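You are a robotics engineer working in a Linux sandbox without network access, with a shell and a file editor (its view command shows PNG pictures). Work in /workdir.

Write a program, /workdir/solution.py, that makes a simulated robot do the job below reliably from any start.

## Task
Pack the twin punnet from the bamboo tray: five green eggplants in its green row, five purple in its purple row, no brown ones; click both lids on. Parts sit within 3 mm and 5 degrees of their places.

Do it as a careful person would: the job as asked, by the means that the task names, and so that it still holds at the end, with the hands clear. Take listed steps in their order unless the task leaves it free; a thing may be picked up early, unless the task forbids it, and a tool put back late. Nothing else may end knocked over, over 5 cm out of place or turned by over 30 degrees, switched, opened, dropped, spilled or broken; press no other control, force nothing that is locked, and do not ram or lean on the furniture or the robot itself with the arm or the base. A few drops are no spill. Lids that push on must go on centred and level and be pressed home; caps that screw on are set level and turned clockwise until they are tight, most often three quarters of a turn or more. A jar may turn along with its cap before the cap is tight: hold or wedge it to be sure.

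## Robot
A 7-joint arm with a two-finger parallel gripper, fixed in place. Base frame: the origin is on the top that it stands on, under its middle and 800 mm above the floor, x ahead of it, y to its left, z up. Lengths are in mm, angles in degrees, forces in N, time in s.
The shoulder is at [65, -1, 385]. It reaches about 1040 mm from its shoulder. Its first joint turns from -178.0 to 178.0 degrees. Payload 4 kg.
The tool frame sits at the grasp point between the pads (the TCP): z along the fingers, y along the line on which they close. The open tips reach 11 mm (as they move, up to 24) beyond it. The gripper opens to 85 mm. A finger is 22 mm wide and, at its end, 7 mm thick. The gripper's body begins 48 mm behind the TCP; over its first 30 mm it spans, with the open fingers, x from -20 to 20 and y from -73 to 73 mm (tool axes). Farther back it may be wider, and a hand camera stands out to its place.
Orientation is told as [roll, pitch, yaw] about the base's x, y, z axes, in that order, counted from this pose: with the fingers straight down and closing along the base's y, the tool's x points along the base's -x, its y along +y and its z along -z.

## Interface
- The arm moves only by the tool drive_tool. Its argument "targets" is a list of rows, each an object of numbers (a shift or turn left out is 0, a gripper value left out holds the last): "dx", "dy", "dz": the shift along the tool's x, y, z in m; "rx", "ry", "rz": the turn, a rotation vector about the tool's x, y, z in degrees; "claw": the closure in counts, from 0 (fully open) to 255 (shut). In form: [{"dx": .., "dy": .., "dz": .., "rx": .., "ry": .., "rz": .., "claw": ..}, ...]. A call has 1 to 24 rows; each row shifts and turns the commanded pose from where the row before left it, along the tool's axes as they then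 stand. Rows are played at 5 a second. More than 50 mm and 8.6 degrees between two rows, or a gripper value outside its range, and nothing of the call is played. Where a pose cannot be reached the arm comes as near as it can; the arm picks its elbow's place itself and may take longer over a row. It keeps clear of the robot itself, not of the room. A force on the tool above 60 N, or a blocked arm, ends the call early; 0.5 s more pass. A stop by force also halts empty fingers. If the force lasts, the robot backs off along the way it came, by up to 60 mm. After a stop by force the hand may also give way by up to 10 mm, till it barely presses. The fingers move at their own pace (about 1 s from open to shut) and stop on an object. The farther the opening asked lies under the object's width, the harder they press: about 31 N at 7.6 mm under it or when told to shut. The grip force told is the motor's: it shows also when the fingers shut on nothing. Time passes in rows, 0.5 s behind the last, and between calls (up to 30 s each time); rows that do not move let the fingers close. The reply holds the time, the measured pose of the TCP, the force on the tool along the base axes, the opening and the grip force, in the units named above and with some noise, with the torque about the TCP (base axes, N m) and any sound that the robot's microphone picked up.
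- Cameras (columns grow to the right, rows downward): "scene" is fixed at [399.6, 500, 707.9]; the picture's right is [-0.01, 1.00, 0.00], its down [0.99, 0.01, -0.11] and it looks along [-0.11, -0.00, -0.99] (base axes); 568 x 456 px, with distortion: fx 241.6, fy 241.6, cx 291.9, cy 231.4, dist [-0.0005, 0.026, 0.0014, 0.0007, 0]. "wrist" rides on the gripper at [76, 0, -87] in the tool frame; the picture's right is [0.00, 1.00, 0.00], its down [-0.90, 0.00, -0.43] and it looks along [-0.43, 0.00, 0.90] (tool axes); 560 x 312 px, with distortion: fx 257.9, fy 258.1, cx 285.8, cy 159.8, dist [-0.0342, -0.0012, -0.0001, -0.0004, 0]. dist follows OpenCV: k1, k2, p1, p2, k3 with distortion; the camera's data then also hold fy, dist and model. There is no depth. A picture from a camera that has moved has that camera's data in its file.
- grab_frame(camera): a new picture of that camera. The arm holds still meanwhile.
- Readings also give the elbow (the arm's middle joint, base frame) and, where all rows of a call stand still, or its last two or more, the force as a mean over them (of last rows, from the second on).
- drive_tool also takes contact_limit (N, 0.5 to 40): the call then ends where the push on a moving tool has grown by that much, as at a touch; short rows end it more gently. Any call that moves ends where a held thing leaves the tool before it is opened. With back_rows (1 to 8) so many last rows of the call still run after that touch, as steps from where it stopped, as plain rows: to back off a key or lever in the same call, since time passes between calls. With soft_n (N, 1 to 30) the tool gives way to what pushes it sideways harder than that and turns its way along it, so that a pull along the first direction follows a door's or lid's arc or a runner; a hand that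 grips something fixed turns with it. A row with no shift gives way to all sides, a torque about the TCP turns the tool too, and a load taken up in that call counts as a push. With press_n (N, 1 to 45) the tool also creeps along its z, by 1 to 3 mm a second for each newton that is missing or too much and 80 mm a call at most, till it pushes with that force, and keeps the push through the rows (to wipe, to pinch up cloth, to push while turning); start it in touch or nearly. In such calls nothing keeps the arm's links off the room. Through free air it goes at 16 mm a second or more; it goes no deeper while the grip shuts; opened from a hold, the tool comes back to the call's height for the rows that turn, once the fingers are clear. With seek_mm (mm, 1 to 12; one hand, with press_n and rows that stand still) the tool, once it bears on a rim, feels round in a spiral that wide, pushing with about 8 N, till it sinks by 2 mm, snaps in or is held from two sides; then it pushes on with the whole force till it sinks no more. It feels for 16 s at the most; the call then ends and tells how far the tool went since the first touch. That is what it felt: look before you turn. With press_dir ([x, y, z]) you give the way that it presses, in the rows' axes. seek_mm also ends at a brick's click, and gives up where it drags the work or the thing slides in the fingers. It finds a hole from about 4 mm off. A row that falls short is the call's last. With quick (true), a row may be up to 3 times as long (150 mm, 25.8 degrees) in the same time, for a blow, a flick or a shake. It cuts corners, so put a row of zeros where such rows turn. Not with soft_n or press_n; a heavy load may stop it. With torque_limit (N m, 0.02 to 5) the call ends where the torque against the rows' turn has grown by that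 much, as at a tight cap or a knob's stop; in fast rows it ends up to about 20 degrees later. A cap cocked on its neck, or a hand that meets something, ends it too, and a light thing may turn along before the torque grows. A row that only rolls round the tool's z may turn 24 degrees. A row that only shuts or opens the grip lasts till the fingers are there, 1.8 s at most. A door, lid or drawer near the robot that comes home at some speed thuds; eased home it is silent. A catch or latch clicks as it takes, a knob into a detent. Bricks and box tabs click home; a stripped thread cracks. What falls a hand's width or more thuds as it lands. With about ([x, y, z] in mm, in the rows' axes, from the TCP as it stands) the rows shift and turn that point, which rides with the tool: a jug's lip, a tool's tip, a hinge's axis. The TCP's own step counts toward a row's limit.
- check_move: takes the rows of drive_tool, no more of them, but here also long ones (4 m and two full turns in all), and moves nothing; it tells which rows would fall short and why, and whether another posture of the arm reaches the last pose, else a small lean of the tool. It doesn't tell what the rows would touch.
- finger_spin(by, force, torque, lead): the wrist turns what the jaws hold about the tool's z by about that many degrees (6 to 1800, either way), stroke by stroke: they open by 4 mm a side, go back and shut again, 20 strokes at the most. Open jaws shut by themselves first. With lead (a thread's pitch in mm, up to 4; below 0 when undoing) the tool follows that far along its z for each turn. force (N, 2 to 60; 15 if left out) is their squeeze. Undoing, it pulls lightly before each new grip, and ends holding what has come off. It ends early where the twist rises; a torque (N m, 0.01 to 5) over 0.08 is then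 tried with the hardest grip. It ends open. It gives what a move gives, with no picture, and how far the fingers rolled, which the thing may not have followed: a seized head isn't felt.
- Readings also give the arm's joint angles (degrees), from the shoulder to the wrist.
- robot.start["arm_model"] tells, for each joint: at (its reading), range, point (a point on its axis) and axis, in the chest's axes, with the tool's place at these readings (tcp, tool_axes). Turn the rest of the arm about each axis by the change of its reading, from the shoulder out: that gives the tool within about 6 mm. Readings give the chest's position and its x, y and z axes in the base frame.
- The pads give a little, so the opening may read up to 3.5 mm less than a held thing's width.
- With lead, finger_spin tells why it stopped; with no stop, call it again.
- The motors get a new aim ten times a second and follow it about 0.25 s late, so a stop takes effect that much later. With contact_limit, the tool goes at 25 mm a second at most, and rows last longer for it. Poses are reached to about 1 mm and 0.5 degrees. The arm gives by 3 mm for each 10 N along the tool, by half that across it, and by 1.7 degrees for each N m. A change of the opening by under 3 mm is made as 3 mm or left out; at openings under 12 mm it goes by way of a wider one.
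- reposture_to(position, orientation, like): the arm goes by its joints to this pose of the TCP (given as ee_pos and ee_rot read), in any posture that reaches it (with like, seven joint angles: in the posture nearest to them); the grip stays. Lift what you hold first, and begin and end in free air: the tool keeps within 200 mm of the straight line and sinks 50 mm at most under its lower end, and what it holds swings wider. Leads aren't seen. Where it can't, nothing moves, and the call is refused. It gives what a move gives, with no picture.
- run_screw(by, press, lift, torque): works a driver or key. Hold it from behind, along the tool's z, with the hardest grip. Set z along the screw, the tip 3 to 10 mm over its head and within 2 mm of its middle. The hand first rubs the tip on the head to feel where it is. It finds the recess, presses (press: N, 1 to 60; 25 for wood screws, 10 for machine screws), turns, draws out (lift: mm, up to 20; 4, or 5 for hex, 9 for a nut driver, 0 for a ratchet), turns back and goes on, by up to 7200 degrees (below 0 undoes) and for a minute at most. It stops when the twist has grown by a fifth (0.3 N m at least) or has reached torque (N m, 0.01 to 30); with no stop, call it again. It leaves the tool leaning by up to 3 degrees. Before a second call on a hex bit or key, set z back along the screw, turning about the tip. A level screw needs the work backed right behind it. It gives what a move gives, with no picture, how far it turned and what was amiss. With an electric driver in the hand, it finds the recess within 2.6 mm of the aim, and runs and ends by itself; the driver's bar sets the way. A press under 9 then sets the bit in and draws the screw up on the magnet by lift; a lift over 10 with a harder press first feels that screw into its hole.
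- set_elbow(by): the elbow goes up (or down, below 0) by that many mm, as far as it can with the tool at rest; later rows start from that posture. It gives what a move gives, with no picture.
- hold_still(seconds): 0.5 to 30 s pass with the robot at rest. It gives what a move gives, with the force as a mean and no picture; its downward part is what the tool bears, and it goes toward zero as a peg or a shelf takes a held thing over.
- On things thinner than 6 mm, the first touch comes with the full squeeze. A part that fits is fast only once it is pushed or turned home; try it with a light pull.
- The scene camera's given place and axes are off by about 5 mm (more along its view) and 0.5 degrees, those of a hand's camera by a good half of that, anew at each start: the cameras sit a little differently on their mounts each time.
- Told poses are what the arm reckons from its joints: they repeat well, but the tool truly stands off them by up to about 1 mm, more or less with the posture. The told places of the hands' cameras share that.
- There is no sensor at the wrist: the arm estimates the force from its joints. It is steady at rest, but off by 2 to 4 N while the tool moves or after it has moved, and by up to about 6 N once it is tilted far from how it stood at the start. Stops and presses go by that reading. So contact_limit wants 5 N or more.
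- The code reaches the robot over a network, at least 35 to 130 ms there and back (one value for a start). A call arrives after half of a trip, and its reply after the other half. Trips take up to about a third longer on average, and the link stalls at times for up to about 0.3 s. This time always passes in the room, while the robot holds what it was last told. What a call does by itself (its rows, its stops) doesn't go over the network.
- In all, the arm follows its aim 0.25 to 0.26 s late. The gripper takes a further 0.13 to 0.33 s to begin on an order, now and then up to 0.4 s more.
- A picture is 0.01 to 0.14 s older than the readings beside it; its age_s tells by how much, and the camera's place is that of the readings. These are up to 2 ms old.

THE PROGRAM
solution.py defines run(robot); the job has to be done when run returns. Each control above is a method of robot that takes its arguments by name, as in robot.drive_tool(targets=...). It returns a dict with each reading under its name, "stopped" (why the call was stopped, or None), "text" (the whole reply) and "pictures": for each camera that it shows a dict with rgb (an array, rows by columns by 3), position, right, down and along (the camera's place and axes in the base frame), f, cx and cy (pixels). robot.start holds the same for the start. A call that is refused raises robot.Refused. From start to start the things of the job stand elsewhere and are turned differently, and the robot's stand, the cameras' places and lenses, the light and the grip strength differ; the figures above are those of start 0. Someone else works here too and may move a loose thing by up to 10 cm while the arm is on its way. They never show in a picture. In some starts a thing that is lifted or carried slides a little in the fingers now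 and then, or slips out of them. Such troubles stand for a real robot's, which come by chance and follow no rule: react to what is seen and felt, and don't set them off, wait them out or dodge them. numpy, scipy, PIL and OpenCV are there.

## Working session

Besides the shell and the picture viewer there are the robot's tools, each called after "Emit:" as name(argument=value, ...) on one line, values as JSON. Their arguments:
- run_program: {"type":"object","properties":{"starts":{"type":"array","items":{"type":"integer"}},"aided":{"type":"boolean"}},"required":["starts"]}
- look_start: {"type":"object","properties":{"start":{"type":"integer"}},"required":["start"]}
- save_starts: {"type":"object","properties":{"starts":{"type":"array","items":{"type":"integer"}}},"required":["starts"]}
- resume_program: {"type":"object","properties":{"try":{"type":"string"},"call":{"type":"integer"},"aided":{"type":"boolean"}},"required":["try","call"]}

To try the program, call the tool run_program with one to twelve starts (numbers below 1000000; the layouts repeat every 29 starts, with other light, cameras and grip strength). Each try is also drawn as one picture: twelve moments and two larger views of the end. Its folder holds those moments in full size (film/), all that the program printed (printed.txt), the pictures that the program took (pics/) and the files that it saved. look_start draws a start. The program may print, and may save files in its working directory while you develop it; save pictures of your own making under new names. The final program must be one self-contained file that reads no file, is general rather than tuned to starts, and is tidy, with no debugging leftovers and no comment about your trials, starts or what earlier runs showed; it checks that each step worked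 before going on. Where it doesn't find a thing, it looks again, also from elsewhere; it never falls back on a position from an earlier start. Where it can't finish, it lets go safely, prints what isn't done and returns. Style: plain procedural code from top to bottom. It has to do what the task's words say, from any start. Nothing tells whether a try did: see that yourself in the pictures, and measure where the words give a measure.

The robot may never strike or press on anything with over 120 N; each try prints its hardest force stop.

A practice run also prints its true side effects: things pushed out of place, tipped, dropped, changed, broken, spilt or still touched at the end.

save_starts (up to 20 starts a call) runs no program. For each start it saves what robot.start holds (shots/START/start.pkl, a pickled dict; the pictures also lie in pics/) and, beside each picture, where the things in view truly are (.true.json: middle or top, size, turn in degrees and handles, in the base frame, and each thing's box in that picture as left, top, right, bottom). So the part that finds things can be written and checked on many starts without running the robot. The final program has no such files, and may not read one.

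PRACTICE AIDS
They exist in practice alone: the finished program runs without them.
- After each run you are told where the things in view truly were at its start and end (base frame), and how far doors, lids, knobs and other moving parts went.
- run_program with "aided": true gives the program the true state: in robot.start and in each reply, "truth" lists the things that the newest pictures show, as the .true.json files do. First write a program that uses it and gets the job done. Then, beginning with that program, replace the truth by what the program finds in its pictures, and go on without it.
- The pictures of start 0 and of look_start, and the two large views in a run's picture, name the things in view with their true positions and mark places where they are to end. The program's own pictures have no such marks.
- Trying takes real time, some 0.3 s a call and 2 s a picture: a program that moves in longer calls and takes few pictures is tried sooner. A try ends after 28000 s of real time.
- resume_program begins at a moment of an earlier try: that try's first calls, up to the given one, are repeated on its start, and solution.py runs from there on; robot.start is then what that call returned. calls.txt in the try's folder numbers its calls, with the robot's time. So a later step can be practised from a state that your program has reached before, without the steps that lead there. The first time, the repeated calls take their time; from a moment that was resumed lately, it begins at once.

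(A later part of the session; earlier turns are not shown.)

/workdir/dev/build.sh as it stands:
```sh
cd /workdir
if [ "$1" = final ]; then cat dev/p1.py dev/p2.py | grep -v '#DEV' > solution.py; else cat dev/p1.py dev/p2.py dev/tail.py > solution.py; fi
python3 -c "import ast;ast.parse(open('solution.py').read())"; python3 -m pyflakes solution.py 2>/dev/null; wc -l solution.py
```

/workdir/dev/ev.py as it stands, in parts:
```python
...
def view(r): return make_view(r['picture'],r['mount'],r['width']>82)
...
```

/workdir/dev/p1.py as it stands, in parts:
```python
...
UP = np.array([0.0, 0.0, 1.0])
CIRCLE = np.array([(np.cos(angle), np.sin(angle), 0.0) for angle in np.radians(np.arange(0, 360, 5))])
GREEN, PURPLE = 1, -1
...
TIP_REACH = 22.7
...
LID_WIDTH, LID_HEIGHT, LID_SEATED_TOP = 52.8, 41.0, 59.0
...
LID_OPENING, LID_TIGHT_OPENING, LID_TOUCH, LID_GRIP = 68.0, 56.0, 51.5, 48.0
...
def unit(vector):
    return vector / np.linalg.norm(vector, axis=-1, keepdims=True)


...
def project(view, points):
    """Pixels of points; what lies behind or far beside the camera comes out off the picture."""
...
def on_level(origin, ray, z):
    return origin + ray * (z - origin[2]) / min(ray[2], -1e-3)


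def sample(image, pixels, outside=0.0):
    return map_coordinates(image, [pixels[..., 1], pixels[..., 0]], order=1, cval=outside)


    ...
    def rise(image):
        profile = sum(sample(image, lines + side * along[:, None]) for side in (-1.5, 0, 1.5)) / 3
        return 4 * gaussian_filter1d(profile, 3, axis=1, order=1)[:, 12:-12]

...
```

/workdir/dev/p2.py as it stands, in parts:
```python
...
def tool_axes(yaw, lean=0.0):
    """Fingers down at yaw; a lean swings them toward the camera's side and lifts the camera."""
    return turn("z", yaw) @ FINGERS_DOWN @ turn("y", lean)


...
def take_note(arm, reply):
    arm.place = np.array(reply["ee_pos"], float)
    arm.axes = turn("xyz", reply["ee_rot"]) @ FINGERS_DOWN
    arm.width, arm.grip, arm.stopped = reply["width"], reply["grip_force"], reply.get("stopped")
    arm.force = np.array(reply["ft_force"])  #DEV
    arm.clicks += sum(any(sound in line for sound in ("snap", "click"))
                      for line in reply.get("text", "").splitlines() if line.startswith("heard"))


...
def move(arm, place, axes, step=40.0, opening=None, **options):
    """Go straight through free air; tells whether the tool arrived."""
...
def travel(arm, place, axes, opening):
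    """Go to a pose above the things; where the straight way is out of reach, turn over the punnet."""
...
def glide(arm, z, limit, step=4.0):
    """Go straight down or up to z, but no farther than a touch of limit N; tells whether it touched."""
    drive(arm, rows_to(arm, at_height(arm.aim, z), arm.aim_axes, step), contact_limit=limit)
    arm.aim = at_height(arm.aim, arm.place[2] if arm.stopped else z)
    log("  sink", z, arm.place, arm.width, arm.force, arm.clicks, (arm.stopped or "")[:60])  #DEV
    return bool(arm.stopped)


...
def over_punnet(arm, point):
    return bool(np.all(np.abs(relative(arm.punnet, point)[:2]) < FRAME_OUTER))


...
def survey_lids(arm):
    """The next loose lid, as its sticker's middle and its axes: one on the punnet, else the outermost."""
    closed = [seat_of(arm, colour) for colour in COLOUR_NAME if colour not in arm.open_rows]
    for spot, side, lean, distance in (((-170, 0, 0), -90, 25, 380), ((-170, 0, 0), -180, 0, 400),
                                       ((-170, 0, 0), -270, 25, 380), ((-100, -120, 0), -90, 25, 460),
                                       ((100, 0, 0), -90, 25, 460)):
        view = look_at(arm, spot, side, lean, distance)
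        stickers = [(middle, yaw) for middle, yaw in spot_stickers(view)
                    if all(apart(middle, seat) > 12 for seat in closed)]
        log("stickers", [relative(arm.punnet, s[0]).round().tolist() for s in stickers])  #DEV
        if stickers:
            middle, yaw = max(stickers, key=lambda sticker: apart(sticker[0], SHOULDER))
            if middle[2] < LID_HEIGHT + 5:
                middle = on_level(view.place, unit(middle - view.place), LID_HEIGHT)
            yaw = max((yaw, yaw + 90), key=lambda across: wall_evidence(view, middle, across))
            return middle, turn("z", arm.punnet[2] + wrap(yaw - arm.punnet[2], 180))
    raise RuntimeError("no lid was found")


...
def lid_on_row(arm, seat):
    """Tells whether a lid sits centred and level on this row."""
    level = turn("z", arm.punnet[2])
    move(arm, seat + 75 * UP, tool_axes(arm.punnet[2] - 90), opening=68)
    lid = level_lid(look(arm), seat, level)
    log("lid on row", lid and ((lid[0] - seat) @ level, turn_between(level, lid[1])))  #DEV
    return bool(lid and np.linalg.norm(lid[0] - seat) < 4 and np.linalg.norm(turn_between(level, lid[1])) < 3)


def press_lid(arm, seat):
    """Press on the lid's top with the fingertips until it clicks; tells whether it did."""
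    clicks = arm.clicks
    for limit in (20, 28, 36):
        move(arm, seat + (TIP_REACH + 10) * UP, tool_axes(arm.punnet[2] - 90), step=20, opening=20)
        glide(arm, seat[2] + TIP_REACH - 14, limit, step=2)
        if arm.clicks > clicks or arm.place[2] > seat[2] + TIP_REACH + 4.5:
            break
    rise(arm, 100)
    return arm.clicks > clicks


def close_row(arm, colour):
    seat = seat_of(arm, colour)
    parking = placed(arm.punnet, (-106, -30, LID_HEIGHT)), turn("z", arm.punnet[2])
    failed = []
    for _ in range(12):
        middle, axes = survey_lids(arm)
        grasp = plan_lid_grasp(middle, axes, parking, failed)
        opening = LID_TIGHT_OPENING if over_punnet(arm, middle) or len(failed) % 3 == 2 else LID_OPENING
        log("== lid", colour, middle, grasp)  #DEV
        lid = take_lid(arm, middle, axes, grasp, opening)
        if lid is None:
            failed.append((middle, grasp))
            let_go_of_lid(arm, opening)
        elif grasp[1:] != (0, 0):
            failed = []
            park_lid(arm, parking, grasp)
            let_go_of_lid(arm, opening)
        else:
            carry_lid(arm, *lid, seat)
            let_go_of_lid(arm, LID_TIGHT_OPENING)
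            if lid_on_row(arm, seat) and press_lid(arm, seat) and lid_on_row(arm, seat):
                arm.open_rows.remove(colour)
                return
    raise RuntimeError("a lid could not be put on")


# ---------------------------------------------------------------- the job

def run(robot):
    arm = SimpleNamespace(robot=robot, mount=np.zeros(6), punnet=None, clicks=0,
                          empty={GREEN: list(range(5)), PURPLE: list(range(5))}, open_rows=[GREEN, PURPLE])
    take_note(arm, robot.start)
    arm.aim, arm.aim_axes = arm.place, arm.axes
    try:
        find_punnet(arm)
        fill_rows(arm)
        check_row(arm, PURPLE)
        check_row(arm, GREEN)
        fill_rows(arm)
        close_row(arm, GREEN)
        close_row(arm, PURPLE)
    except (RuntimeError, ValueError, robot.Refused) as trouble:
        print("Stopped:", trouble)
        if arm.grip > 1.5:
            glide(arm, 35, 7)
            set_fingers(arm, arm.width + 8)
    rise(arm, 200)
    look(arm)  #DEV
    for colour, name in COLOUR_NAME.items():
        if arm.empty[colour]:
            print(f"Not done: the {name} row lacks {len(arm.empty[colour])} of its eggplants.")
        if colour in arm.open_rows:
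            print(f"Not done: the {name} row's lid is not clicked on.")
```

```bash
cd /workdir; cat dev/p1.py
```

```text
"""Pack the twin punnet with five green and five purple eggplants and click both lids on.

Lengths are in mm, angles in degrees, forces in N. The table top is z = 0. In the punnet's
own frame x points across the rows, toward the green one, and y runs along them.
"""
from types import SimpleNamespace

import cv2
import numpy as np
from scipy.ndimage import gaussian_filter1d, map_coordinates
from scipy.optimize import least_squares, minimize
from scipy.spatial.transform import Rotation

UP = np.array([0.0, 0.0, 1.0])
CIRCLE = np.array([(np.cos(angle), np.sin(angle), 0.0) for angle in np.radians(np.arange(0, 360, 5))])
GREEN, PURPLE = 1, -1
COLOUR_NAME = {GREEN: "green", PURPLE: "purple"}

# The hand.
FINGERS_DOWN = np.diag([-1.0, 1.0, -1.0])
CAMERA_PLACE = np.array([76.2, 0.0, -86.2])
CAMERA_SLANT = 25.5
TIP_REACH = 22.7
FINGERTIPS = np.array([(x, y, TIP_REACH) for x in (-11, 11) for y in (-23.5, 23.5)])
WRIST_LENGTH = 309.5
SHOULDER = np.array([60.0, 0.0, 385.0])
WRIST_NEAREST, WRIST_FARTHEST = 250.0, 718.0
OPEN = 85.0
STAND_PLATE = np.array([(-95.0, -145.0, 55.0), (115.0, 205.0, 92.0)])
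HAND_HULL = np.array([(x * half_x, y * half_y, z) for x in (-1, 1) for y in (-1, 0, 1) for half_x, half_y, z in
                      ((11, 42, 20), (11, 44, 0), (14, 56, -15), (20, 66, -32), (20, 73, -48), (45, 73, -78))]
                     + [(100, y, -80) for y in (-45, 0, 45)], float)
OPEN_FINGERS_IN_PICTURE = (
    [(163, 192), (196, 192), (198, 240), (165, 312), (0, 312), (0, 285), (105, 258)],
    [(375, 192), (408, 192), (465, 258), (560, 285), (560, 312), (405, 312), (372, 240)])

# The punnet and the wooden frame that holds it.
FRAME_OUTER, FRAME_INNER, FRAME_TOP = (70.2, 123.8), (60.6, 114.8), 15.2
ROW_OFFSET, CELL_PITCH, COLLAR_TOP = 31.0, 42.5, 26.0

# An eggplant: its radius and the height of its body's middle where it can stand.
EGG_RADIUS = 16.4
EGG_ON_TABLE, EGG_ON_TRAY, EGG_IN_CELL, EGG_ON_PUNNET = 18.0, 23.0, 30.0, 36.0
EGG_OPENING, EGG_GRIP, EGG_IN_HAND = 48.0, 28.0, 21.0

# A lid, with the sticker in the middle of its top.
LID_WIDTH, LID_HEIGHT, LID_SEATED_TOP = 52.8, 41.0, 59.0
STICKER_RADIUS = 18.2
LID_OPENING, LID_TIGHT_OPENING, LID_TOUCH, LID_GRIP = 68.0, 56.0, 51.5, 48.0
LID_GRIP_DEPTH = 10.0


# ---------------------------------------------------------------- geometry

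def turn(axis, degrees):
    return Rotation.from_euler(axis, degrees, degrees=True).as_matrix()


def spin(vector):
    return Rotation.from_rotvec(vector, degrees=True).as_matrix()


def wrap(angle, period=360.0):
    return (angle + period / 2) % period - period / 2


def unit(vector):
    return vector / np.linalg.norm(vector, axis=-1, keepdims=True)


def at_height(point, z):
    return np.array([point[0], point[1], z], float)


def apart(a, b):
    return float(np.hypot(a[0] - b[0], a[1] - b[1]))


def tilt_of(axis):
    return np.degrees(np.arccos(np.clip(axis[2], -1, 1)))


def bearing(point):
    """The direction of a point as seen from the shoulder."""
    return np.degrees(np.arctan2(point[1] - SHOULDER[1], point[0] - SHOULDER[0]))


def placed(pose, points):
    """Points of a thing that stands at pose = (x, y, yaw), in the base frame."""
    return np.asarray(points, float) @ turn("z", pose[2]).T + at_height(pose, 0.0)


def relative(pose, points):
    """Points of the base frame, in the frame of a thing at pose = (x, y, yaw)."""
    return (np.asarray(points, float) - at_height(pose, 0.0)) @ turn("z", pose[2])


def grid(xs, ys, z=0.0):
    x, y = np.meshgrid(xs, ys)
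    return np.stack([x, y, np.full(x.shape, float(z))], -1)


# ---------------------------------------------------------------- cameras

def make_view(picture, mount=np.zeros(6), fingers_open=False):
    """A picture with its camera, corrected by the mount's shift and turn."""
    u, _, v = np.linalg.svd(np.array([picture["right"], picture["down"], picture["along"]]).T)
    rgb = np.asarray(picture["rgb"], np.float32)
    free = np.ones(rgb.shape[:2], np.uint8)
    if fingers_open:
        cv2.fillPoly(free, [np.array(outline) for outline in OPEN_FINGERS_IN_PICTURE], 0)
        free = cv2.erode(free, np.ones((21, 21), np.uint8))
    lens = np.array([[picture["f"], 0, picture["cx"]],
                     [0, picture.get("fy", picture["f"]), picture["cy"]], [0, 0, 1.0]])
    r, g, b = shades = np.log(cv2.GaussianBlur(rgb, (0, 0), 0.8) + 14.0).transpose(2, 0, 1)
    tints = {GREEN: np.minimum(g - r, g - b), PURPLE: np.minimum(b - g, r - g + 0.15),
             "yellow": np.minimum(r, g) - b - 2 * np.abs(r - g - 0.08)}
    view = SimpleNamespace(rgb=rgb, shades=shades, tints=tints, free=free.astype(np.float32), lens=lens,
                           dist=np.array(picture.get("dist", np.zeros(5)), float),
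                           told_axes=u @ v, told_place=np.array(picture["position"], float))
    return remount(view, mount)


def remount(view, mount):
    view.axes = view.told_axes @ spin(mount[3:])
    view.place = view.told_place + view.told_axes @ mount[:3]
    return view


def project(view, points):
    """Pixels of points; what lies behind or far beside the camera comes out off the picture."""
    q = (points - view.place) @ view.axes
    depth = np.maximum(q[..., 2], 1e-3)
    x, y = np.clip(q[..., 0] / depth, -2, 2), np.clip(q[..., 1] / depth, -2, 2)
    k1, k2, p1, p2, k3 = view.dist
    r2 = x * x + y * y
    gain = np.maximum(1 + r2 * (k1 + r2 * (k2 + r2 * k3)), 0.7)
    bent = np.stack([x * gain + 2 * p1 * x * y + p2 * (r2 + 2 * x * x),
                     y * gain + p1 * (r2 + 2 * y * y) + 2 * p2 * x * y], -1)
    return bent * view.lens.diagonal()[:2] + view.lens[:2, 2]


def ray_of(view, pixel):
    flat = cv2.undistortPoints(np.array([[pixel]], float), view.lens, view.dist).ravel()
    return unit(view.axes @ [flat[0], flat[1], 1.0])


def on_level(origin, ray, z):
    return origin + ray * (z - origin[2]) / min(ray[2], -1e-3)


def sample(image, pixels, outside=0.0):
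    return map_coordinates(image, [pixels[..., 1], pixels[..., 0]], order=1, cval=outside)


def peak_offset(values, index):
    """Where between the samples the peak at index lies, row by row."""
    rows = np.arange(len(values))
    a, b, c = values[rows, index - 1], values[rows, index], values[rows, index + 1]
    return np.clip(0.5 * (a - c) / np.minimum(a - 2 * b + c, -1e-9), -1, 1)


# ---------------------------------------------------------------- seeing the punnet

def spot_punnet(view, centre, radius, cell=5.0):
    """The punnet's rough pose from its green and purple floors, and how well they match."""
    green, purple = (np.clip((view.tints[c] - 0.08) / 0.2, 0, 1) for c in (GREEN, PURPLE))
    span = np.arange(-radius, radius + 1, cell)
    ground = grid(centre[0] + span, centre[1] + span, 19.0)
    pixels = project(view, ground)
    maps = [sample(image, pixels) for image in (green, purple)]
    patch = grid(*[np.arange(-140, 141, cell)] * 2)
    best_score, best = -1.0, None
    for yaw in range(0, 360, 6):
        local = relative((0, 0, yaw), patch)
        scores = []
        for colour, image in zip((GREEN, PURPLE), maps):
            across, along = np.abs(local[..., 0] - colour * ROW_OFFSET), np.abs(local[..., 1])
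            bar = (across < 17) & (along < 102)
            rim = (across < 45) & (along < 130) & ~((across < 26) & (along < 110))
            scores.append(cv2.filter2D(image, -1, bar / bar.sum() - rim / rim.sum()))
        score = np.minimum(*scores)
        if score.max() > best_score:
            best_score = float(score.max())
            best = np.r_[ground.reshape(-1, 3)[score.argmax(), :2], yaw]

    floor = grid(np.linspace(-21, 21, 15), np.linspace(-106, 106, 40), 19.0)

    def mismatch(pose):
        return -sum(sample(image, project(view, placed(pose, floor + [c * ROW_OFFSET, 0, 0]))).mean()
                    for c, image in ((GREEN, green), (PURPLE, purple)))

    simplex = np.vstack([best, best + 3 * np.eye(3)])
    pose = minimize(mismatch, best, method="Nelder-Mead",
                    options=dict(initial_simplex=simplex, xatol=0.1, fatol=1e-4)).x
    return pose, best_score


def frame_outline():
    """Points on the edges of the frame's top, their outward normals, and which are inner."""
    points, normals, inner = [], [], []
    for is_inner, (half_x, half_y) in enumerate((FRAME_OUTER, FRAME_INNER)):
        for side in (-1, 1):
            for y in np.linspace(6 - half_y, half_y - 6, 40):
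                points.append((side * half_x, y, FRAME_TOP))
                normals.append((side, 0, 0))
            for x in np.linspace(6 - half_x, half_x - 6, 22):
                points.append((x, side * half_y, FRAME_TOP))
                normals.append((0, side, 0))
        inner += [bool(is_inner)] * (len(points) - len(inner))
    return np.array(points), np.array(normals, float), np.array(inner)


def frame_edges(view, pose, reach):
    """The frame's edges within reach pixels of where pose puts them."""
    points, normals, inner = frame_outline()
    world = placed(pose, points)
    outward = normals @ turn("z", pose[2]).T
    pixels = project(view, world)
    along = unit(project(view, world + np.cross(outward, UP)) - pixels + 1e-9)
    across = np.stack([along[:, 1], -along[:, 0]], 1)
    across *= np.sign(((project(view, world + outward) - pixels) * across).sum(1))[:, None]
    steps = np.arange(-reach - 3, reach + 3.01, 0.25)
    lines = pixels[:, None] + steps[None, :, None] * across[:, None]

    def rise(image):
        profile = sum(sample(image, lines + side * along[:, None]) for side in (-1.5, 0, 1.5)) / 3
        return 4 * gaussian_filter1d(profile, 3, axis=1, order=1)[:, 12:-12]

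    red, blue = rise(view.rgb[..., 0]), rise(view.rgb[..., 2])
    slope = np.where(inner[:, None], red * (red > 1.15 * blue), blue * (blue > 1.15 * red))
    index = slope.argmax(1)
    inside = np.clip(index, 1, slope.shape[1] - 2)
    shift = steps[12:-12][inside] + 0.25 * peak_offset(slope, inside)
    sight = view.place - world
    facing = (sight * outward).sum(1) / sight[:, 2]
    good = (index == inside) & (slope.max(1) > 6) & (sample(view.free, lines).min(1) > 0.99)
    good &= np.where(inner, facing > -0.25, facing < -0.03)
    return points[good], (pixels + shift[:, None] * across)[good], across[good]


def fit_frame(views, pose):
    """The frame's pose and the hand camera's mount error, from views of several sides."""
    guess = np.r_[np.zeros(6), pose]
    for reach in (8, 8, 5, 3, 2, 2):
        edges = [frame_edges(remount(view, guess[:6]), guess[6:], reach) for view in views]

        def misses(x):
            out = [((project(remount(view, x[:6]), placed(x[6:], points)) - pixels) * across).sum(1)
                   for view, (points, pixels, across) in zip(views, edges)]
            return np.concatenate(out)

        def costs(x):
            scaled = misses(x) / max(0.4, reach / 6)
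            return np.r_[np.sign(scaled) * np.sqrt(np.log1p(scaled ** 2)), x[:3] / 3, x[3:6] / 0.25]

        guess = least_squares(costs, guess).x
    support = np.mean([np.mean(np.abs(misses(guess)) < 0.7) * len(e[0]) for e in edges])
    return guess[6:], guess[:6], support


# ---------------------------------------------------------------- seeing eggplants

def outline_egg(view, middle, slack, colour=None):
    """Fit a ball's outline within slack mm of middle.

    With a colour, the outline is where that tint ends; without, it is any change of shade,
    as against a cell's floor. The calyx hides parts of it, so the fit is by vote.
    Returns the ray through the ball's middle and the share of the outline that shows.
    """
    if colour is None:
        images = view.shades
    else:
        images = [np.clip(view.tints[colour], -0.1 if colour == GREEN else -0.3, 0.35)]
    distance = np.linalg.norm(middle - view.place)
    ahead = (middle - view.place) / distance
    right = unit(np.cross(view.axes[:, 1], ahead))
    plane = np.array([right, np.cross(ahead, right)])
    spokes = CIRCLE[:, :2]
    edge = max(0.8, 1.2 * distance / view.lens[0, 0])

    def step(flat, way):
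        inner, outer = (project(view, middle + (flat + side * edge * way) @ plane) for side in (-1, 1))
        return np.nan_to_num([sample(image, inner, np.nan) - sample(image, outer, np.nan)
                              for image in images])

    def fall(flat):
        if colour is not None:
            return step(flat, spokes)[0]
        return (np.linalg.norm(step(flat, spokes), axis=0)
                - np.linalg.norm(step(flat, spokes[:, ::-1] * [1, -1]), axis=0))

    shifts = grid(*[np.arange(-slack, slack + 0.1, 0.75)] * 2)[..., :2].reshape(-1, 2)
    radii = EGG_RADIUS + np.array([-0.7, 0.0, 0.7])
    votes = [np.clip(fall(shifts[:, None] + radius * spokes), -0.05, 0.2).mean(1) for radius in radii]
    size, index = np.unravel_index(np.argmax(votes), (len(radii), len(shifts)))
    circle = np.r_[shifts[index], radii[size]]
    steps = np.arange(-2.5, 2.51, 0.25)
    for _ in range(2):
        falls = fall(circle[:2] + (circle[2] + steps)[:, None, None] * spokes).T
        falls = gaussian_filter1d(falls, 1.5, axis=1, mode="nearest")
        index = falls.argmax(1)
        inside = np.clip(index, 1, len(steps) - 2)
        good = (index == inside) & (falls.max(1) > 0.08)
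        if good.sum() < 8:
            return ahead, 0.0
        lengths = circle[2] + steps[inside] + 0.25 * peak_offset(falls, inside)
        rim = (circle[:2] + lengths[:, None] * spokes)[good]

        def misses(c):
            return np.r_[np.linalg.norm(rim - c[:2], axis=1) - c[2], 0.7 * (c[2] - EGG_RADIUS)]

        circle = least_squares(misses, circle, loss="cauchy", f_scale=0.6).x
    share = np.sum(np.abs(misses(circle)[:-1]) < 1.0) / len(spokes)
    return unit(middle + circle[:2] @ plane - view.place), share


def egg_axis(view, middle, colour):
    """The way an eggplant's stalk points, from the five-pointed calyx; and how well that matches."""
    sight = unit(view.place - middle)
    flat = grid(*[np.arange(-70, 71, 3.0)] * 2).reshape(-1, 3)
    facing = Rotation.align_vectors([sight], [UP])[0].as_matrix()
    skin = (spin(flat[np.linalg.norm(flat, axis=1) < 68]) @ UP) @ facing.T
    seen = sample(view.tints[colour], project(view, middle + EGG_RADIUS * skin))
    seen = np.clip(seen, *np.percentile(seen, (20, 65)))
    seen = unit(seen.mean() - seen)

    def misses(x):
        local = skin @ facing @ spin([x[0], x[1], 0])
        round_about = np.abs(wrap(np.degrees(np.arctan2(local[:, 1], local[:, 0])) - x[2], 72)) / 36
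        edge = x[3] / (0.5 + 0.5 * round_about)
        star = np.tanh((edge - np.degrees(np.arccos(np.clip(local[:, 2], -1, 1)))) / 5)
        return np.r_[unit(star - star.mean() + 1e-9) - seen, (x[3] - 31) / 100]

    x, y, z = unit(np.maximum(seen, 0) @ skin) @ facing
    starts = [np.r_[np.degrees(np.arctan2([-y, x], z)), twist, 31] for twist in (0, 18, 36, 54)]
    fit = min((least_squares(misses, start, max_nfev=25) for start in starts), key=lambda fit: fit.cost)
    return facing @ spin([*fit.x[:2], 0]) @ UP, 1 - fit.cost


def has_colour(view, middle, colour):
    return np.percentile(sample(view.tints[colour], project(view, middle + 13 * CIRCLE)), 70) > 0.08


def lies_on_bamboo(view, middle):
    warmth = view.shades[0] - view.shades[2]
    return np.median(sample(warmth, project(view, at_height(middle, 5) + 24 * CIRCLE))) > 0.3


def spot_eggs(view, centre, radius, colour):
    """Rays through the eggplants of this colour that are in view within radius of centre."""
    span = np.arange(-radius, radius + 1, 2.0)
    ground = grid(centre[0] + span, centre[1] + span, EGG_ON_TRAY)
    reach = np.linalg.norm(grid(*[np.arange(-28, 29, 2.0)] * 2), axis=-1)
    body, rim = reach < EGG_RADIUS + 1, (reach > EGG_RADIUS + 4) & (reach < 28)
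    image = sample(np.clip((view.tints[colour] - 0.04) / 0.15, 0, 1), project(view, ground))
    score = cv2.filter2D(image, -1, body / body.sum() - rim / rim.sum(), borderType=cv2.BORDER_CONSTANT)
    rays = []
    for _ in range(25):
        row, column = np.unravel_index(score.argmax(), score.shape)
        if score[row, column] < 0.1:
            break
        cv2.circle(score, (int(column), int(row)), 13, 0.0, -1)
        ray, share = outline_egg(view, ground[row, column], 6, colour)
        if share > 0.62:
            rays.append(ray)
    return rays


# ---------------------------------------------------------------- seeing lids

def sticker_ink(points, blur):
    """How dark the sticker's print is at these points of it: a ring and five dots."""
    def within(distance, radius):
        return 0.5 + 0.5 * np.tanh((radius - distance) / blur)

    x, y = np.abs(points[:, 0]), np.abs(points[:, 1])
    radius = np.hypot(x, y)
    dot = np.hypot(np.maximum(x, y) - 6.85, np.minimum(x, y))
    return within(dot, 3.0) + within(radius, 1.9) + within(radius, 13.85) - within(radius, 12.55)


def fit_sticker(views, middle, axes, moves, squash=1.0):
    """Fit the sticker's print in these views, starting from its middle and its lid's axes.

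    moves lists what may change, in the lid's axes: 0 to 2 shifts, 3 to 5 turns.
    Returns the middle, the axes and how well the print matches, up to 1.
    """
    points = grid(*[np.arange(-16, 16.1, 0.5)] * 2).reshape(-1, 3)
    points = points[np.linalg.norm(points, axis=1) < 16]
    pixel = np.mean([np.linalg.norm(middle - view.place) / view.lens[0, 0] for view in views])

    def moved(x):
        change = np.zeros(6)
        change[moves] = x
        return middle + axes @ change[:3], axes @ spin(change[3:])

    def misses(x, images, ink):
        centre, turned = moved(x)
        world = centre + points * [squash, 1, 1] @ turned.T
        seen = np.array([sample(image, project(view, world)) for view, image in zip(views, images)])
        return (unit(seen.mean(1, keepdims=True) - seen + 1e-9) - ink).ravel()

    x = np.zeros(len(moves))
    for extra in (1.6, 0.7, 0.25):
        images = [cv2.GaussianBlur(view.rgb[..., 0], (0, 0), max(extra / pixel, 0.4)) for view in views]
        ink = sticker_ink(points, 1.15 * np.hypot(extra, pixel))
        ink = unit(ink - ink.mean())
        fit = least_squares(lambda x: misses(x - 100, images, ink), x + 100, diff_step=5e-4, max_nfev=40)
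        x = fit.x - 100
    return *moved(x), 1 - fit.cost / len(views)


def sticker_near(views, middle, axes, moves, squash=1.0):
    """Find a sticker within some cm of middle; gives its middle and its lid's axes, or None."""
    around = middle + grid(np.arange(-30, 31.0), np.arange(-45, 46.0)).reshape(-1, 3) @ axes.T
    yellow = sample(views[0].tints["yellow"], project(views[0], around)) > 0.55
    if yellow.sum() < 150:
        return None
    fits = [fit_sticker(views, start, axes, moves, squash) for start in (middle, around[yellow].mean(0))]
    middle, axes, match = max(fits, key=lambda fit: fit[2])
    return (middle, axes) if match > 0.7 else None


def wall_evidence(view, middle, yaw):
    """How clearly the long edges of a lid show if it lies across yaw."""
    grey = np.log(view.rgb.sum(2) + 30)
    total = 0.0
    for side in (-1, 1):
        for z in (middle[2], middle[2] - LID_HEIGHT):
            strip = grid(side * LID_WIDTH / 2 + np.arange(-4, 4.1, 0.5), np.arange(-104, 105, 4.0), z)
            pixels = project(view, placed((middle[0], middle[1], yaw), strip))
            seen = sample(view.free, pixels).min(1) > 0.99
            if seen.sum() > 12:
                profile = sample(grey, pixels[seen])
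                total += np.abs(np.median(profile[:, 4:] - profile[:, :-4], axis=0)).max()
    return total


def spot_stickers(view):
    """The stickers in view, as (middle, yaw up to quarter turns); about as high as a lid on the table, or higher."""
    count, _, stats, _ = cv2.connectedComponentsWithStats(
        cv2.morphologyEx((view.tints["yellow"] > 0.55).astype(np.uint8), cv2.MORPH_CLOSE,
                         np.ones((7, 7), np.uint8)))
    found = []
    for left, top, width, height, _ in stats[1:count]:
        middle = on_level(view.place, ray_of(view, (left + (width - 1) / 2, top + (height - 1) / 2)), LID_HEIGHT)
        size = max(width, height) * ((middle - view.place) @ view.axes[:, 2]) / view.lens[0, 0]
        if not 0.6 < size / (2 * STICKER_RADIUS) < 1.7:
            continue
        fits = [fit_sticker([view], middle, turn("z", yaw), [0, 1, 2, 5]) for yaw in (0, 30, 60)]
        middle, axes, match = max(fits, key=lambda fit: fit[2])
        if match > 0.55:
            found.append((middle, np.degrees(np.arctan2(axes[1, 0], axes[0, 0]))))
    return found
```

```bash
cd /workdir; cp dev/p1.py dev/p1_v20.py; cp dev/p2.py dev/p2_v20.py
python3 - <<'E'
p=open('dev/p2.py').read()
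def rep(a,b):
    global p
    assert p.count(a)==1,a
    p=p.replace(a,b)
rep('''    arm.clicks += sum(any(sound in line for sound in ("snap", "click"))
                      for line in reply.get("text", "").splitlines() if line.startswith("heard"))
''','''    heard = " ".join(line for line in reply.get("text", "").splitlines() if line.startswith("heard"))
    arm.clicks += "snap" in heard or "click" in heard
    arm.pops += "pop" in heard
''')
rep('''            if middle[2] < LID_HEIGHT + 5:
                middle = on_level(view.place, unit(middle - view.place), LID_HEIGHT)
''','''            lowest = LID_SEATED_TOP if over_punnet(arm, middle) else LID_HEIGHT
            if middle[2] < lowest + 5:
                middle = on_level(view.place, unit(middle - view.place), lowest)
''')
rep('''    move(arm, seat + 75 * UP, tool_axes(arm.punnet[2] - 90), opening=68)
''','''    travel(arm, seat + 75 * UP, tool_axes(arm.punnet[2] - 90), LID_OPENING)
''')
rep('''    """Press on the lid's top with the fingertips until it clicks; tells whether it did."""
    clicks = arm.clicks
    for limit in (20, 28, 36):
        move(arm, seat + (TIP_REACH + 10) * UP, tool_axes(arm.punnet[2] - 90), step=20, opening=20)
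        glide(arm, seat[2] + TIP_REACH - 14, limit, step=2)
        if arm.clicks > clicks or arm.place[2] > seat[2] + TIP_REACH + 4.5:
            break
    rise(arm, 100)
    return arm.clicks > clicks
''','''    """Press on the lid's top with the fingertips; tells whether it clicked or was home already."""
    clicks = arm.clicks
    for limit in (20, 27):
        move(arm, seat + (TIP_REACH + 10) * UP, tool_axes(arm.punnet[2] - 90), step=20, opening=20)
        touched = glide(arm, seat[2] + TIP_REACH - 14, limit, step=2)
        proud = arm.place[2] - TIP_REACH - seat[2]
        if arm.clicks > clicks or proud > 4.5:
            break
    rise(arm, 100)
    return arm.clicks > clicks or (touched and abs(proud) < 3)
''')
rep('''    for _ in range(12):
        middle, axes = survey_lids(arm)
''','''    for _ in range(13):
        if lid_on_row(arm, seat) and press_lid(arm, seat) and lid_on_row(arm, seat):
            return
        middle, axes = survey_lids(arm)
''')
rep('''            if lid_on_row(arm, seat) and press_lid(arm, seat) and lid_on_row(arm, seat):
                arm.open_rows.remove(colour)
                return
    raise RuntimeError("a lid could not be put on")
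''','''    raise RuntimeError("a lid could not be put on")


def close_rows(arm):
    """Close one row after the other; if a lid is heard to pop off meanwhile, see to the other row again."""
    for colour in (GREEN, PURPLE, GREEN, PURPLE):
        if colour in arm.open_rows:
            pops = arm.pops
            close_row(arm, colour)
            arm.open_rows.remove(colour)
            if arm.pops > pops:
                arm.open_rows.add(-colour)
''')
rep('''        close_row(arm, GREEN)
        close_row(arm, PURPLE)
''','''        close_rows(arm)
''')
rep('''clicks=0,
                          empty={GREEN: list(range(5)), PURPLE: list(range(5))}, open_rows=[GREEN, PURPLE])''','''clicks=0, pops=0,
                          empty={GREEN: list(range(5)), PURPLE: list(range(5))}, open_rows={GREEN, PURPLE})''')
open('dev/p2.py','w').write(p)
p=open('dev/p1.py').read()
rep('''    return np.percentile(sample(view.tints[colour], project(view, middle + 13 * CIRCLE)), 70) > 0.08
''','''    """Tells whether the eggplant there is nearer to this colour than to the other."""
    return np.median(sample(view.tints[colour] - view.tints[-colour], project(view, middle + 13 * CIRCLE))) > 0
''')
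open('dev/p1.py','w').write(p)
E
cat dev/sum.py; cat dev/ev.py; ls runs | tail -8; grep -h "sink" runs/015_start111/log.txt | tail -8
```

```text
import sys,re,glob,os,pickle
sys.path.insert(0,'/workdir/dev')
from ev import *
for d in sorted(glob.glob(f'/workdir/runs/{sys.argv[1]}_start*'),key=lambda d:int(d.split('start')[-1])):
    L=open(d+'/log.txt').read()
    P=open(d+'/printed.txt').read().strip()
    r=pickle.load(open(sorted(glob.glob(d+'/*.pkl'))[-1],'rb'));o=''
    if r['truth']:
        T=things(r);pu=[t for t in T if t['name']=='twin punnet']
        if pu:
            Q=(*pu[0]['centre'][:2],round(r['punnet'][2]/45)*45);E=[]
            for t in T:
                rel=relative(Q,t['centre'])
                if 'trimmed' in t['name'] and abs(rel[0])<60: E.append((np.hypot(abs(rel[0])-31,wrap(rel[1],42.5)),t['tilt']))
                if 'lid' in t['name']: o+=f" L{np.hypot(abs(rel[0])-31,rel[1]):.0f}/{rel[2]:.0f}/{t['tilt']}"
            o+=f" E{len(E)} {max([e[0] for e in E]+[0]):.1f} t{max([e[1] for e in E]+[0])}"
    print(d.split('start')[-1],'eggs',L.count('== egg'),'grips',len(re.findall('^gripped',L,re.M)),'!!',L.count('!! '),'lids',' '.join(x.replace(' ','').replace('(-90,0,0)','U') for x in re.findall(r'== lid.*(\(.*\))',L)),'held',L.count('lid held'),re.findall('## heard: (.*)',L),'left',L.count('left the tool'),o,P[:100].replace('\n','|'))
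import sys,re,glob,pickle;sys.path.insert(0,'/workdir/dev')
from p1 import *
np.set_printoptions(suppress=True,precision=1,linewidth=200)
def things(r):
    T=r['truth']; return T['things'] if isinstance(T,dict) else T
def load(d,n): return pickle.load(open(f'{d}/{n:03d}.pkl','rb'))
def view(r): return make_view(r['picture'],r['mount'],r['width']>82)
def egg_near(r,p): return min([t for t in things(r) if 'egg' in t['name']],key=lambda t:apart(t['centre'],p))
def events(d):
    L=open(d+'/log.txt').read().splitlines();n=None;tag=None;out=[]
    for l in L:
        m=re.match(r'  pic (\d+)',l)
        if m:
            n=int(m[1])
            if tag: out.append((tag,n,None));tag=None
        elif l.startswith('gripped'): tag='grip'
        elif l.startswith('held'): tag='held'
        elif l.startswith('egg '): out.append(('check',n,l))
    return out
if __name__=='__main__':
  A=[]
  for d in sorted(glob.glob(f'/workdir/runs/{sys.argv[1]}_start*')):
    o=d.split('/')[-1];g=None
    for tag,n,l in events(d):
        r=load(d,n);p,R=r['ee']
        if tag=='grip': t=egg_near(r,p);g=(t['centre']-p)@R
        if tag=='held':
            t=egg_near(r,p);h=(t['centre']-p)@R
            if np.linalg.norm(h-g)>1.8 or t['tilt']>5: o+=f" [slide {n} {h-g} tilt {t['tilt']}]"
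        if tag=='check':
            q=p+60*R[:,0];t=egg_near(r,q);P=r['punnet']
            rel=relative(P,t['centre']);cell=np.array([np.sign(rel[0])*31,np.round(rel[1]/42.5)*42.5])
            v=[float(x) for x in re.findall(r'-?[\d.]+',l)]
            e=np.array(v[1:3])-(rel[:2]-cell);A.append(np.r_[np.sign(rel[0]),v[0],e,rel[:2]-cell])
            if np.hypot(*v[1:3])>2.2 or np.linalg.norm(e)>2 or t['tilt']>4: o+=f" ({n}{'GP'[int(rel[0]<0)]} sh{v[0]} seen{np.array(v[1:3])} true{rel[:2]-cell} t{t['tilt']})"
    print(o)
  A=np.array(A);np.set_printoptions(precision=2)
  for c in (1,-1): print(c,A[A[:,0]==c,1:].mean(0),A[A[:,0]==c,1:].std(0),A[A[:,0]==c,1].min())
018_start112
019_start112
020_start119
020_start120
020_start122
020_start124
020_start125
020_start126
  sink 74.90 [400.7 354.7  74.9] 53.10 [ 1.8 -1.6 -1.1] 0 
  sink 67.70 [401.7 354.3  83.1] 20.30 [ 0.7 -1.7  0.5] 1 stopped in row 12: the force on the tool changed by as much 
  sink 49.79 [222.6 167.2  49.2] 67.90 [ 2.  -0.1 -1.4] 1 
  sink 49.79 [330.3 230.8  50.2] 48.10 [ 1.9 -2.4  1.5] 1 
  sink 51.00 [243.5 201.1  50.5] 68.40 [ 1.4 -1.5 -2.2] 1 
  sink 75.00 [357.4 310.5  75. ] 52.80 [ 2.  -0.3 -1.5] 1 
  sink 75.00 [357.4 310.4  74.9] 52.80 [ 2.  -0.3 -1.5] 1 
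  sink 67.70 [357.9 311.   83.3] 20.00 [ 1.2 -1.   1.6] 2 stopped in row 10: the force on the tool changed by as much 
```

```bash
cd /workdir; sh dev/build.sh
```

```text
1118 solution.py
```

Emit:
run_program(starts=[120,126,127,128,129,130], aided=true)

```text
start 120: the program ran to its end; ended at 447 s after 387 calls; force stops 0; side effects: none; picture: runs/021_start120/film.png
truly, at the start (base frame, mm): trimmed eggplant middle [504.0, 547.0, 24.0], turned 10.0 degrees; trimmed eggplant middle [464.0, 510.0, 24.0], turned 150.0 degrees; trimmed eggplant middle [424.0, 469.0, 24.0], turned -25.0 degrees; trimmed eggplant middle [506.0, 468.0, 24.0], turned 44.0 degrees; trimmed eggplant middle [464.0, 428.0, 24.0], turned 36.0 degrees; trimmed eggplant middle [591.0, 462.0, 24.0], turned -105.0 degrees; trimmed eggplant middle [547.0, 424.0, 24.0], turned -52.0 degrees; trimmed eggplant middle [503.0, 381.0, 24.0], turned 122.0 degrees; trimmed eggplant middle [584.0, 382.0, 24.0], turned -165.0 degrees; trimmed eggplant middle [544.0, 343.0, 24.0], turned -139.0 degrees; punnet lid middle [273.0, 255.0, 21.0], turned -131.0 degrees; punnet lid middle [219.0, 152.0, 21.0], turned -133.0 degrees
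truly, at the end (base frame, mm): 
Stopped: no lid was found
Not done: the purple row's lid is not clicked on.

start 126: the program ran to its end; ended at 914 s after 718 calls; force stops 0; side effects: none; picture: runs/021_start126/film.png
truly, at the start (base frame, mm): trimmed eggplant middle [506.0, 623.0, 24.0], turned 15.0 degrees; trimmed eggplant middle [469.0, 583.0, 24.0], turned 154.0 degrees; trimmed eggplant middle [432.0, 539.0, 24.0], turned -20.0 degrees; trimmed eggplant middle [514.0, 544.0, 24.0], turned 49.0 degrees; trimmed eggplant middle [475.0, 501.0, 24.0], turned 41.0 degrees; trimmed eggplant middle [599.0, 546.0, 24.0], turned -100.0 degrees; trimmed eggplant middle [559.0, 504.0, 24.0], turned -47.0 degrees; trimmed eggplant middle [519.0, 457.0, 24.0], turned 127.0 degrees; trimmed eggplant middle [600.0, 465.0, 24.0], turned -160.0 degrees; trimmed eggplant middle [562.0, 423.0, 24.0], turned -134.0 degrees; punnet lid middle [297.0, 295.0, 21.0], turned -137.0 degrees; punnet lid middle [202.0, 228.0, 21.0], turned -128.0 degrees; scale bowl middle [658.0, -64.0, 212.0], turned -135.0 degrees; dial scale cradle middle [658.0, -64.0, 185.0], slid to -0.0 (shut -2.0, open 16.0); scale needle middle [608.0, -14.0, 94.0], turned to -0.0 degrees (shut -60.0, open 410.0); zero screw middle [600.0, -121.0, 110.0], turned to 0.0 degrees (shut -150.0, open 150.0)
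truly, at the end (base frame, mm): trimmed eggplant middle [340.0, 487.0, 31.0], turned 96.0 degrees; trimmed eggplant middle [357.0, 383.0, 31.0], turned 154.0 degrees; trimmed eggplant middle [461.0, 365.0, 31.0], turned -20.0 degrees; trimmed eggplant middle [327.0, 412.0, 31.0], turned 49.0 degrees; trimmed eggplant middle [432.0, 396.0, 31.0], turned 41.0 degrees; trimmed eggplant middle [297.0, 442.0, 31.0], turned -11.0 degrees; trimmed eggplant middle [399.0, 425.0, 27.0], turned -177.0 degrees; trimmed eggplant middle [417.0, 322.0, 31.0], turned 126.0 degrees; trimmed eggplant middle [370.0, 456.0, 31.0], turned -160.0 degrees; trimmed eggplant middle [386.0, 352.0, 31.0], turned -134.0 degrees; punnet lid middle [401.0, 426.0, 39.0], turned -135.0 degrees; punnet lid middle [361.0, 386.0, 43.0], turned -135.0 degrees; twin punnet middle [379.0, 404.0, 18.0], turned -135.0 degrees; bamboo tray middle [536.0, 522.0, 8.0], turned -132.0 degrees; spoiled eggplant middle [554.0, 587.0, 24.0], turned 148.0 degrees; spoiled eggplant middle [639.0, 507.0, 24.0], turned 177.0 degrees
truly, parts that move: dial scale cradle slides from -2 (shut) to 16 (open) mm: -0 at the start, -0 to -0 on the way, -0 at the end; scale needle turns from -60 (shut) to 410 (open) degrees: -0 at the start, -0 to -0 on the way, -0 at the end; zero screw turns from -150 (shut) to 150 (open) degrees: 0 at the start, 0 to 0 on the way, 0 at the end
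Stopped: a lid could not be put on
Not done: the purple row's lid is not clicked on.

start 127: the program ran to its end; ended at 497 s after 420 calls; force stops 0; side effects: none; picture: runs/021_start127/film.png
truly, at the start (base frame, mm): trimmed eggplant middle [531.0, 568.0, 24.0], turned 6.0 degrees; trimmed eggplant middle [488.0, 533.0, 24.0], turned 146.0 degrees; trimmed eggplant middle [445.0, 495.0, 24.0], turned -29.0 degrees; trimmed eggplant middle [527.0, 489.0, 24.0], turned 41.0 degrees; trimmed eggplant middle [483.0, 451.0, 24.0], turned 32.0 degrees; trimmed eggplant middle [612.0, 477.0, 24.0], turned -109.0 degrees; trimmed eggplant middle [566.0, 442.0, 24.0], turned -55.0 degrees; trimmed eggplant middle [519.0, 402.0, 24.0], turned 118.0 degrees; trimmed eggplant middle [600.0, 398.0, 24.0], turned -169.0 degrees; trimmed eggplant middle [557.0, 361.0, 24.0], turned -143.0 degrees; punnet lid middle [294.0, 244.0, 21.0], turned -137.0 degrees; punnet lid middle [245.0, 116.0, 21.0], turned -142.0 degrees; twin punnet middle [379.0, 332.0, 18.0], turned -135.0 degrees
truly, at the end (base frame, mm): 
truly, parts that move: scale needle turns from -60 (shut) to 410 (open) degrees: -0 at the start, -0 to -0 on the way, -0 at the end
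Stopped: no lid was found
Not done: the purple row's lid is not clicked on.

start 128: the program ran to its end; ended at 507 s after 419 calls; force stops 0; side effects: none; picture: runs/021_start128/film.png
truly, at the start (base frame, mm): trimmed eggplant middle [509.0, 560.0, 24.0], turned 15.0 degrees; trimmed eggplant middle [472.0, 519.0, 24.0], turned 155.0 degrees; trimmed eggplant middle [435.0, 476.0, 24.0], turned -20.0 degrees; trimmed eggplant middle [517.0, 481.0, 24.0], turned 49.0 degrees; trimmed eggplant middle [478.0, 438.0, 24.0], turned 41.0 degrees; trimmed eggplant middle [602.0, 483.0, 24.0], turned -100.0 degrees; trimmed eggplant middle [562.0, 441.0, 24.0], turned -47.0 degrees; trimmed eggplant middle [522.0, 394.0, 24.0], turned 127.0 degrees; trimmed eggplant middle [602.0, 402.0, 24.0], turned -160.0 degrees; trimmed eggplant middle [565.0, 360.0, 24.0], turned -134.0 degrees; punnet lid middle [293.0, 229.0, 21.0], turned -133.0 degrees; punnet lid middle [249.0, 142.0, 21.0], turned -145.0 degrees; twin punnet middle [379.0, 332.0, 18.0], turned -135.0 degrees; bamboo tray middle [539.0, 459.0, 8.0], turned -131.0 degrees; spoiled eggplant middle [556.0, 523.0, 24.0], turned 148.0 degrees; spoiled eggplant middle [642.0, 444.0, 24.0], turned 177.0 degrees
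truly, at the end (base frame, mm): trimmed eggplant middle [342.0, 415.0, 31.0], turned 98.0 degrees; trimmed eggplant middle [355.0, 310.0, 31.0], turned 154.0 degrees; trimmed eggplant middle [462.0, 294.0, 31.0], turned -20.0 degrees; trimmed eggplant middle [328.0, 340.0, 31.0], turned 49.0 degrees; trimmed eggplant middle [433.0, 325.0, 31.0], turned 41.0 degrees; trimmed eggplant middle [300.0, 370.0, 26.0], turned -93.0 degrees; trimmed eggplant middle [402.0, 355.0, 31.0], turned -47.0 degrees; trimmed eggplant middle [418.0, 251.0, 31.0], turned 127.0 degrees; trimmed eggplant middle [374.0, 388.0, 31.0], turned -160.0 degrees; trimmed eggplant middle [388.0, 281.0, 31.0], turned -134.0 degrees; punnet lid middle [402.0, 354.0, 39.0], turned -135.0 degrees; punnet lid middle [358.0, 311.0, 39.0], turned -135.0 degrees; twin punnet middle [380.0, 332.0, 18.0], turned -135.0 degrees; bamboo tray middle [539.0, 459.0, 8.0], turned -131.0 degrees; spoiled eggplant middle [556.0, 523.0, 24.0], turned 148.0 degrees; spoiled eggplant middle [642.0, 444.0, 24.0], turned 177.0 degrees

start 129: the program ran to its end; ended at 689 s after 611 calls; force stops 0; side effects: none; picture: runs/021_start129/film.png
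truly, at the start (base frame, mm): trimmed eggplant middle [561.0, 568.0, 24.0], turned 15.0 degrees; trimmed eggplant middle [524.0, 527.0, 24.0], turned 155.0 degrees; trimmed eggplant middle [488.0, 483.0, 24.0], turned -19.0 degrees; trimmed eggplant middle [569.0, 489.0, 24.0], turned 50.0 degrees; trimmed eggplant middle [531.0, 446.0, 24.0], turned 42.0 degrees; trimmed eggplant middle [655.0, 492.0, 24.0], turned -100.0 degrees; trimmed eggplant middle [615.0, 450.0, 24.0], turned -46.0 degrees; trimmed eggplant middle [576.0, 403.0, 24.0], turned 127.0 degrees; trimmed eggplant middle [656.0, 412.0, 24.0], turned -160.0 degrees; trimmed eggplant middle [619.0, 368.0, 24.0], turned -134.0 degrees; punnet lid middle [325.0, 282.0, 21.0], turned -131.0 degrees; punnet lid middle [217.0, 215.0, 21.0], turned -111.0 degrees; twin punnet middle [414.0, 368.0, 18.0], turned -135.0 degrees
truly, at the end (base frame, mm): trimmed eggplant middle [376.0, 451.0, 31.0], turned 102.0 degrees; trimmed eggplant middle [391.0, 347.0, 31.0], turned -140.0 degrees; trimmed eggplant middle [497.0, 331.0, 31.0], turned -19.0 degrees; trimmed eggplant middle [362.0, 376.0, 31.0], turned 50.0 degrees; trimmed eggplant middle [467.0, 360.0, 31.0], turned 41.0 degrees; trimmed eggplant middle [334.0, 409.0, 31.0], turned -5.0 degrees; trimmed eggplant middle [434.0, 390.0, 31.0], turned -47.0 degrees; trimmed eggplant middle [452.0, 286.0, 31.0], turned 127.0 degrees; trimmed eggplant middle [406.0, 420.0, 31.0], turned -83.0 degrees; trimmed eggplant middle [422.0, 316.0, 31.0], turned -134.0 degrees; punnet lid middle [436.0, 390.0, 39.0], turned -135.0 degrees; punnet lid middle [393.0, 347.0, 39.0], turned -135.0 degrees; twin punnet middle [415.0, 368.0, 18.0], turned -135.0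 degrees; bamboo tray middle [591.0, 468.0, 8.0], turned -131.0 degrees; spoiled eggplant middle [609.0, 532.0, 24.0], turned 148.0 degrees; spoiled eggplant middle [695.0, 454.0, 24.0], turned 177.0 degrees
truly, parts that move: scale needle turns from -60 (shut) to 410 (open) degrees: -0 at the start, -0 to -0 on the way, -0 at the end

start 130: the program ran to its end; ended at 363 s after 296 calls; force stops 0; side effects: none; picture: runs/021_start130/film.png
truly, at the start (base frame, mm): trimmed eggplant middle [776.0, 120.0, 24.0], turned -36.0 degrees; trimmed eggplant middle [721.0, 123.0, 24.0], turned 104.0 degrees; trimmed eggplant middle [664.0, 124.0, 24.0], turned -71.0 degrees; trimmed eggplant middle [720.0, 64.0, 24.0], turned -2.0 degrees; trimmed eggplant middle [662.0, 67.0, 24.0], turned -10.0 degrees; trimmed eggplant middle [774.0, -1.0, 24.0], turned -151.0 degrees; trimmed eggplant middle [717.0, 4.0, 24.0], turned -98.0 degrees; trimmed eggplant middle [655.0, 5.0, 24.0], turned 76.0 degrees; trimmed eggplant middle [712.0, -52.0, 24.0], turned 149.0 degrees; trimmed eggplant middle [655.0, -50.0, 24.0], turned 175.0 degrees; punnet lid middle [365.0, 95.0, 21.0], turned -180.0 degrees; punnet lid middle [250.0, 31.0, 21.0], turned 180.0 degrees; twin punnet middle [503.0, 67.0, 18.0], turned -180.0 degrees; bamboo tray middle [716.0, 33.0, 8.0], turned 177.0 degrees; spoiled eggplant middle [770.0, -57.0, 24.0], turned 126.0 degrees; spoiled eggplant middle [777.0, 60.0, 24.0], turned 97.0 degrees
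truly, at the end (base frame, mm): trimmed eggplant middle [535.0, 109.0, 31.0], turned 44.0 degrees; trimmed eggplant middle [473.0, 109.0, 31.0], turned 103.0 degrees; trimmed eggplant middle [535.0, 23.0, 31.0], turned -70.0 degrees; trimmed eggplant middle [474.0, 68.0, 31.0], turned -1.0 degrees; trimmed eggplant middle [535.0, -19.0, 31.0], turned -10.0 degrees; trimmed eggplant middle [472.0, 152.0, 31.0], turned -151.0 degrees; trimmed eggplant middle [535.0, 67.0, 31.0], turned -54.0 degrees; trimmed eggplant middle [471.0, -18.0, 31.0], turned 75.0 degrees; trimmed eggplant middle [600.0, 45.0, 17.0], turned -84.0 degrees; trimmed eggplant middle [472.0, 25.0, 31.0], turned 175.0 degrees; punnet lid middle [365.0, 95.0, 21.0], turned -180.0 degrees; punnet lid middle [250.0, 31.0, 21.0], turned 180.0 degrees; scale bowl middle [370.0, -460.0, 212.0], turned -180.0 degrees; scale needle middle [370.0, -390.0, 94.0], turned to -0.0 degrees (shut -60.0, open 410.0); dial scale middle [370.0, -459.0, 83.0], turned -180.0 degrees; red carrier bag middle [665.0, -377.0, 22.0]
truly, parts that move: scale needle turns from -60 (shut) to 410 (open) degrees: -0 at the start, -0 to -0 on the way, -0 at the end
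Stopped: no more eggplants of the right colour were found
Not done: the green row lacks 1 of its eggplants.
Not done: the green row's lid is not clicked on.
Not done: the purple row's lid is not clicked on.
```

```bash
cd /workdir; python3 dev/sum.py 021; for s in 120 127; do echo "--- $s"; grep -v "^  move\|^aim\|^meet" runs/021_start$s/log.txt | grep -A22 "injected lid" | cut -c1-170; done
```

```text
120 eggs 11 grips 14 !! 6 lids U (-90,20,0) U held 2 ['snap'] left 0  Stopped: no lid was found|Not done: the purple row's lid is not clicked on.
126 eggs 11 grips 31 !! 18 lids U U U (-270,0,0) U (-270,0,0) U (-270,0,0) U (-270,0,0) U (-270,0,0) U (-270,0,0) held 2 ['snap'] left 0  L0/39/0 L6/43/8 E10 2.1 t133 Stopped: a lid could not be put on|Not done: the purple row's lid is not clicked on.
127 eggs 11 grips 18 !! 10 lids U (-90,20,0) U held 2 ['snap'] left 0  Stopped: no lid was found|Not done: the purple row's lid is not clicked on.
128 eggs 11 grips 15 !! 7 lids U U (-90,20,0) U held 4 ['snap', 'snap'] left 0  L0/39/0 L1/39/0 E10 4.6 t132 
129 eggs 12 grips 30 !! 13 lids U U U held 5 ['snap', 'snap'] left 1  L1/39/0 L1/39/0 E10 3.0 t12 
130 eggs 10 grips 16 !! 8 lids  held 0 [] left 0  Stopped: no more eggplants of the right colour were found|Not done: the green row lacks 1 of its egg
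--- 120
!! injected lid 0 4
  pic 103 call 371 []
!! lid lost
  pic 104 call 375 []
lid on row None
  pic 105 call 377 
stickers []
  pic 106 call 379 
stickers []
  pic 107 call 381 
stickers []
  pic 108 call 384 
stickers []
  pic 109 call 386 
stickers []
  pic 110 call 387 
--- 127
!! injected lid 1 4
  pic 106 call 402 []
!! lid lost
  pic 107 call 406 []
lid on row None
  pic 108 call 408 
stickers []
  pic 109 call 410 
stickers []
  pic 110 call 412 
stickers []
  pic 111 call 415 
stickers []
  pic 112 call 419 
stickers []
  pic 113 call 420 
```

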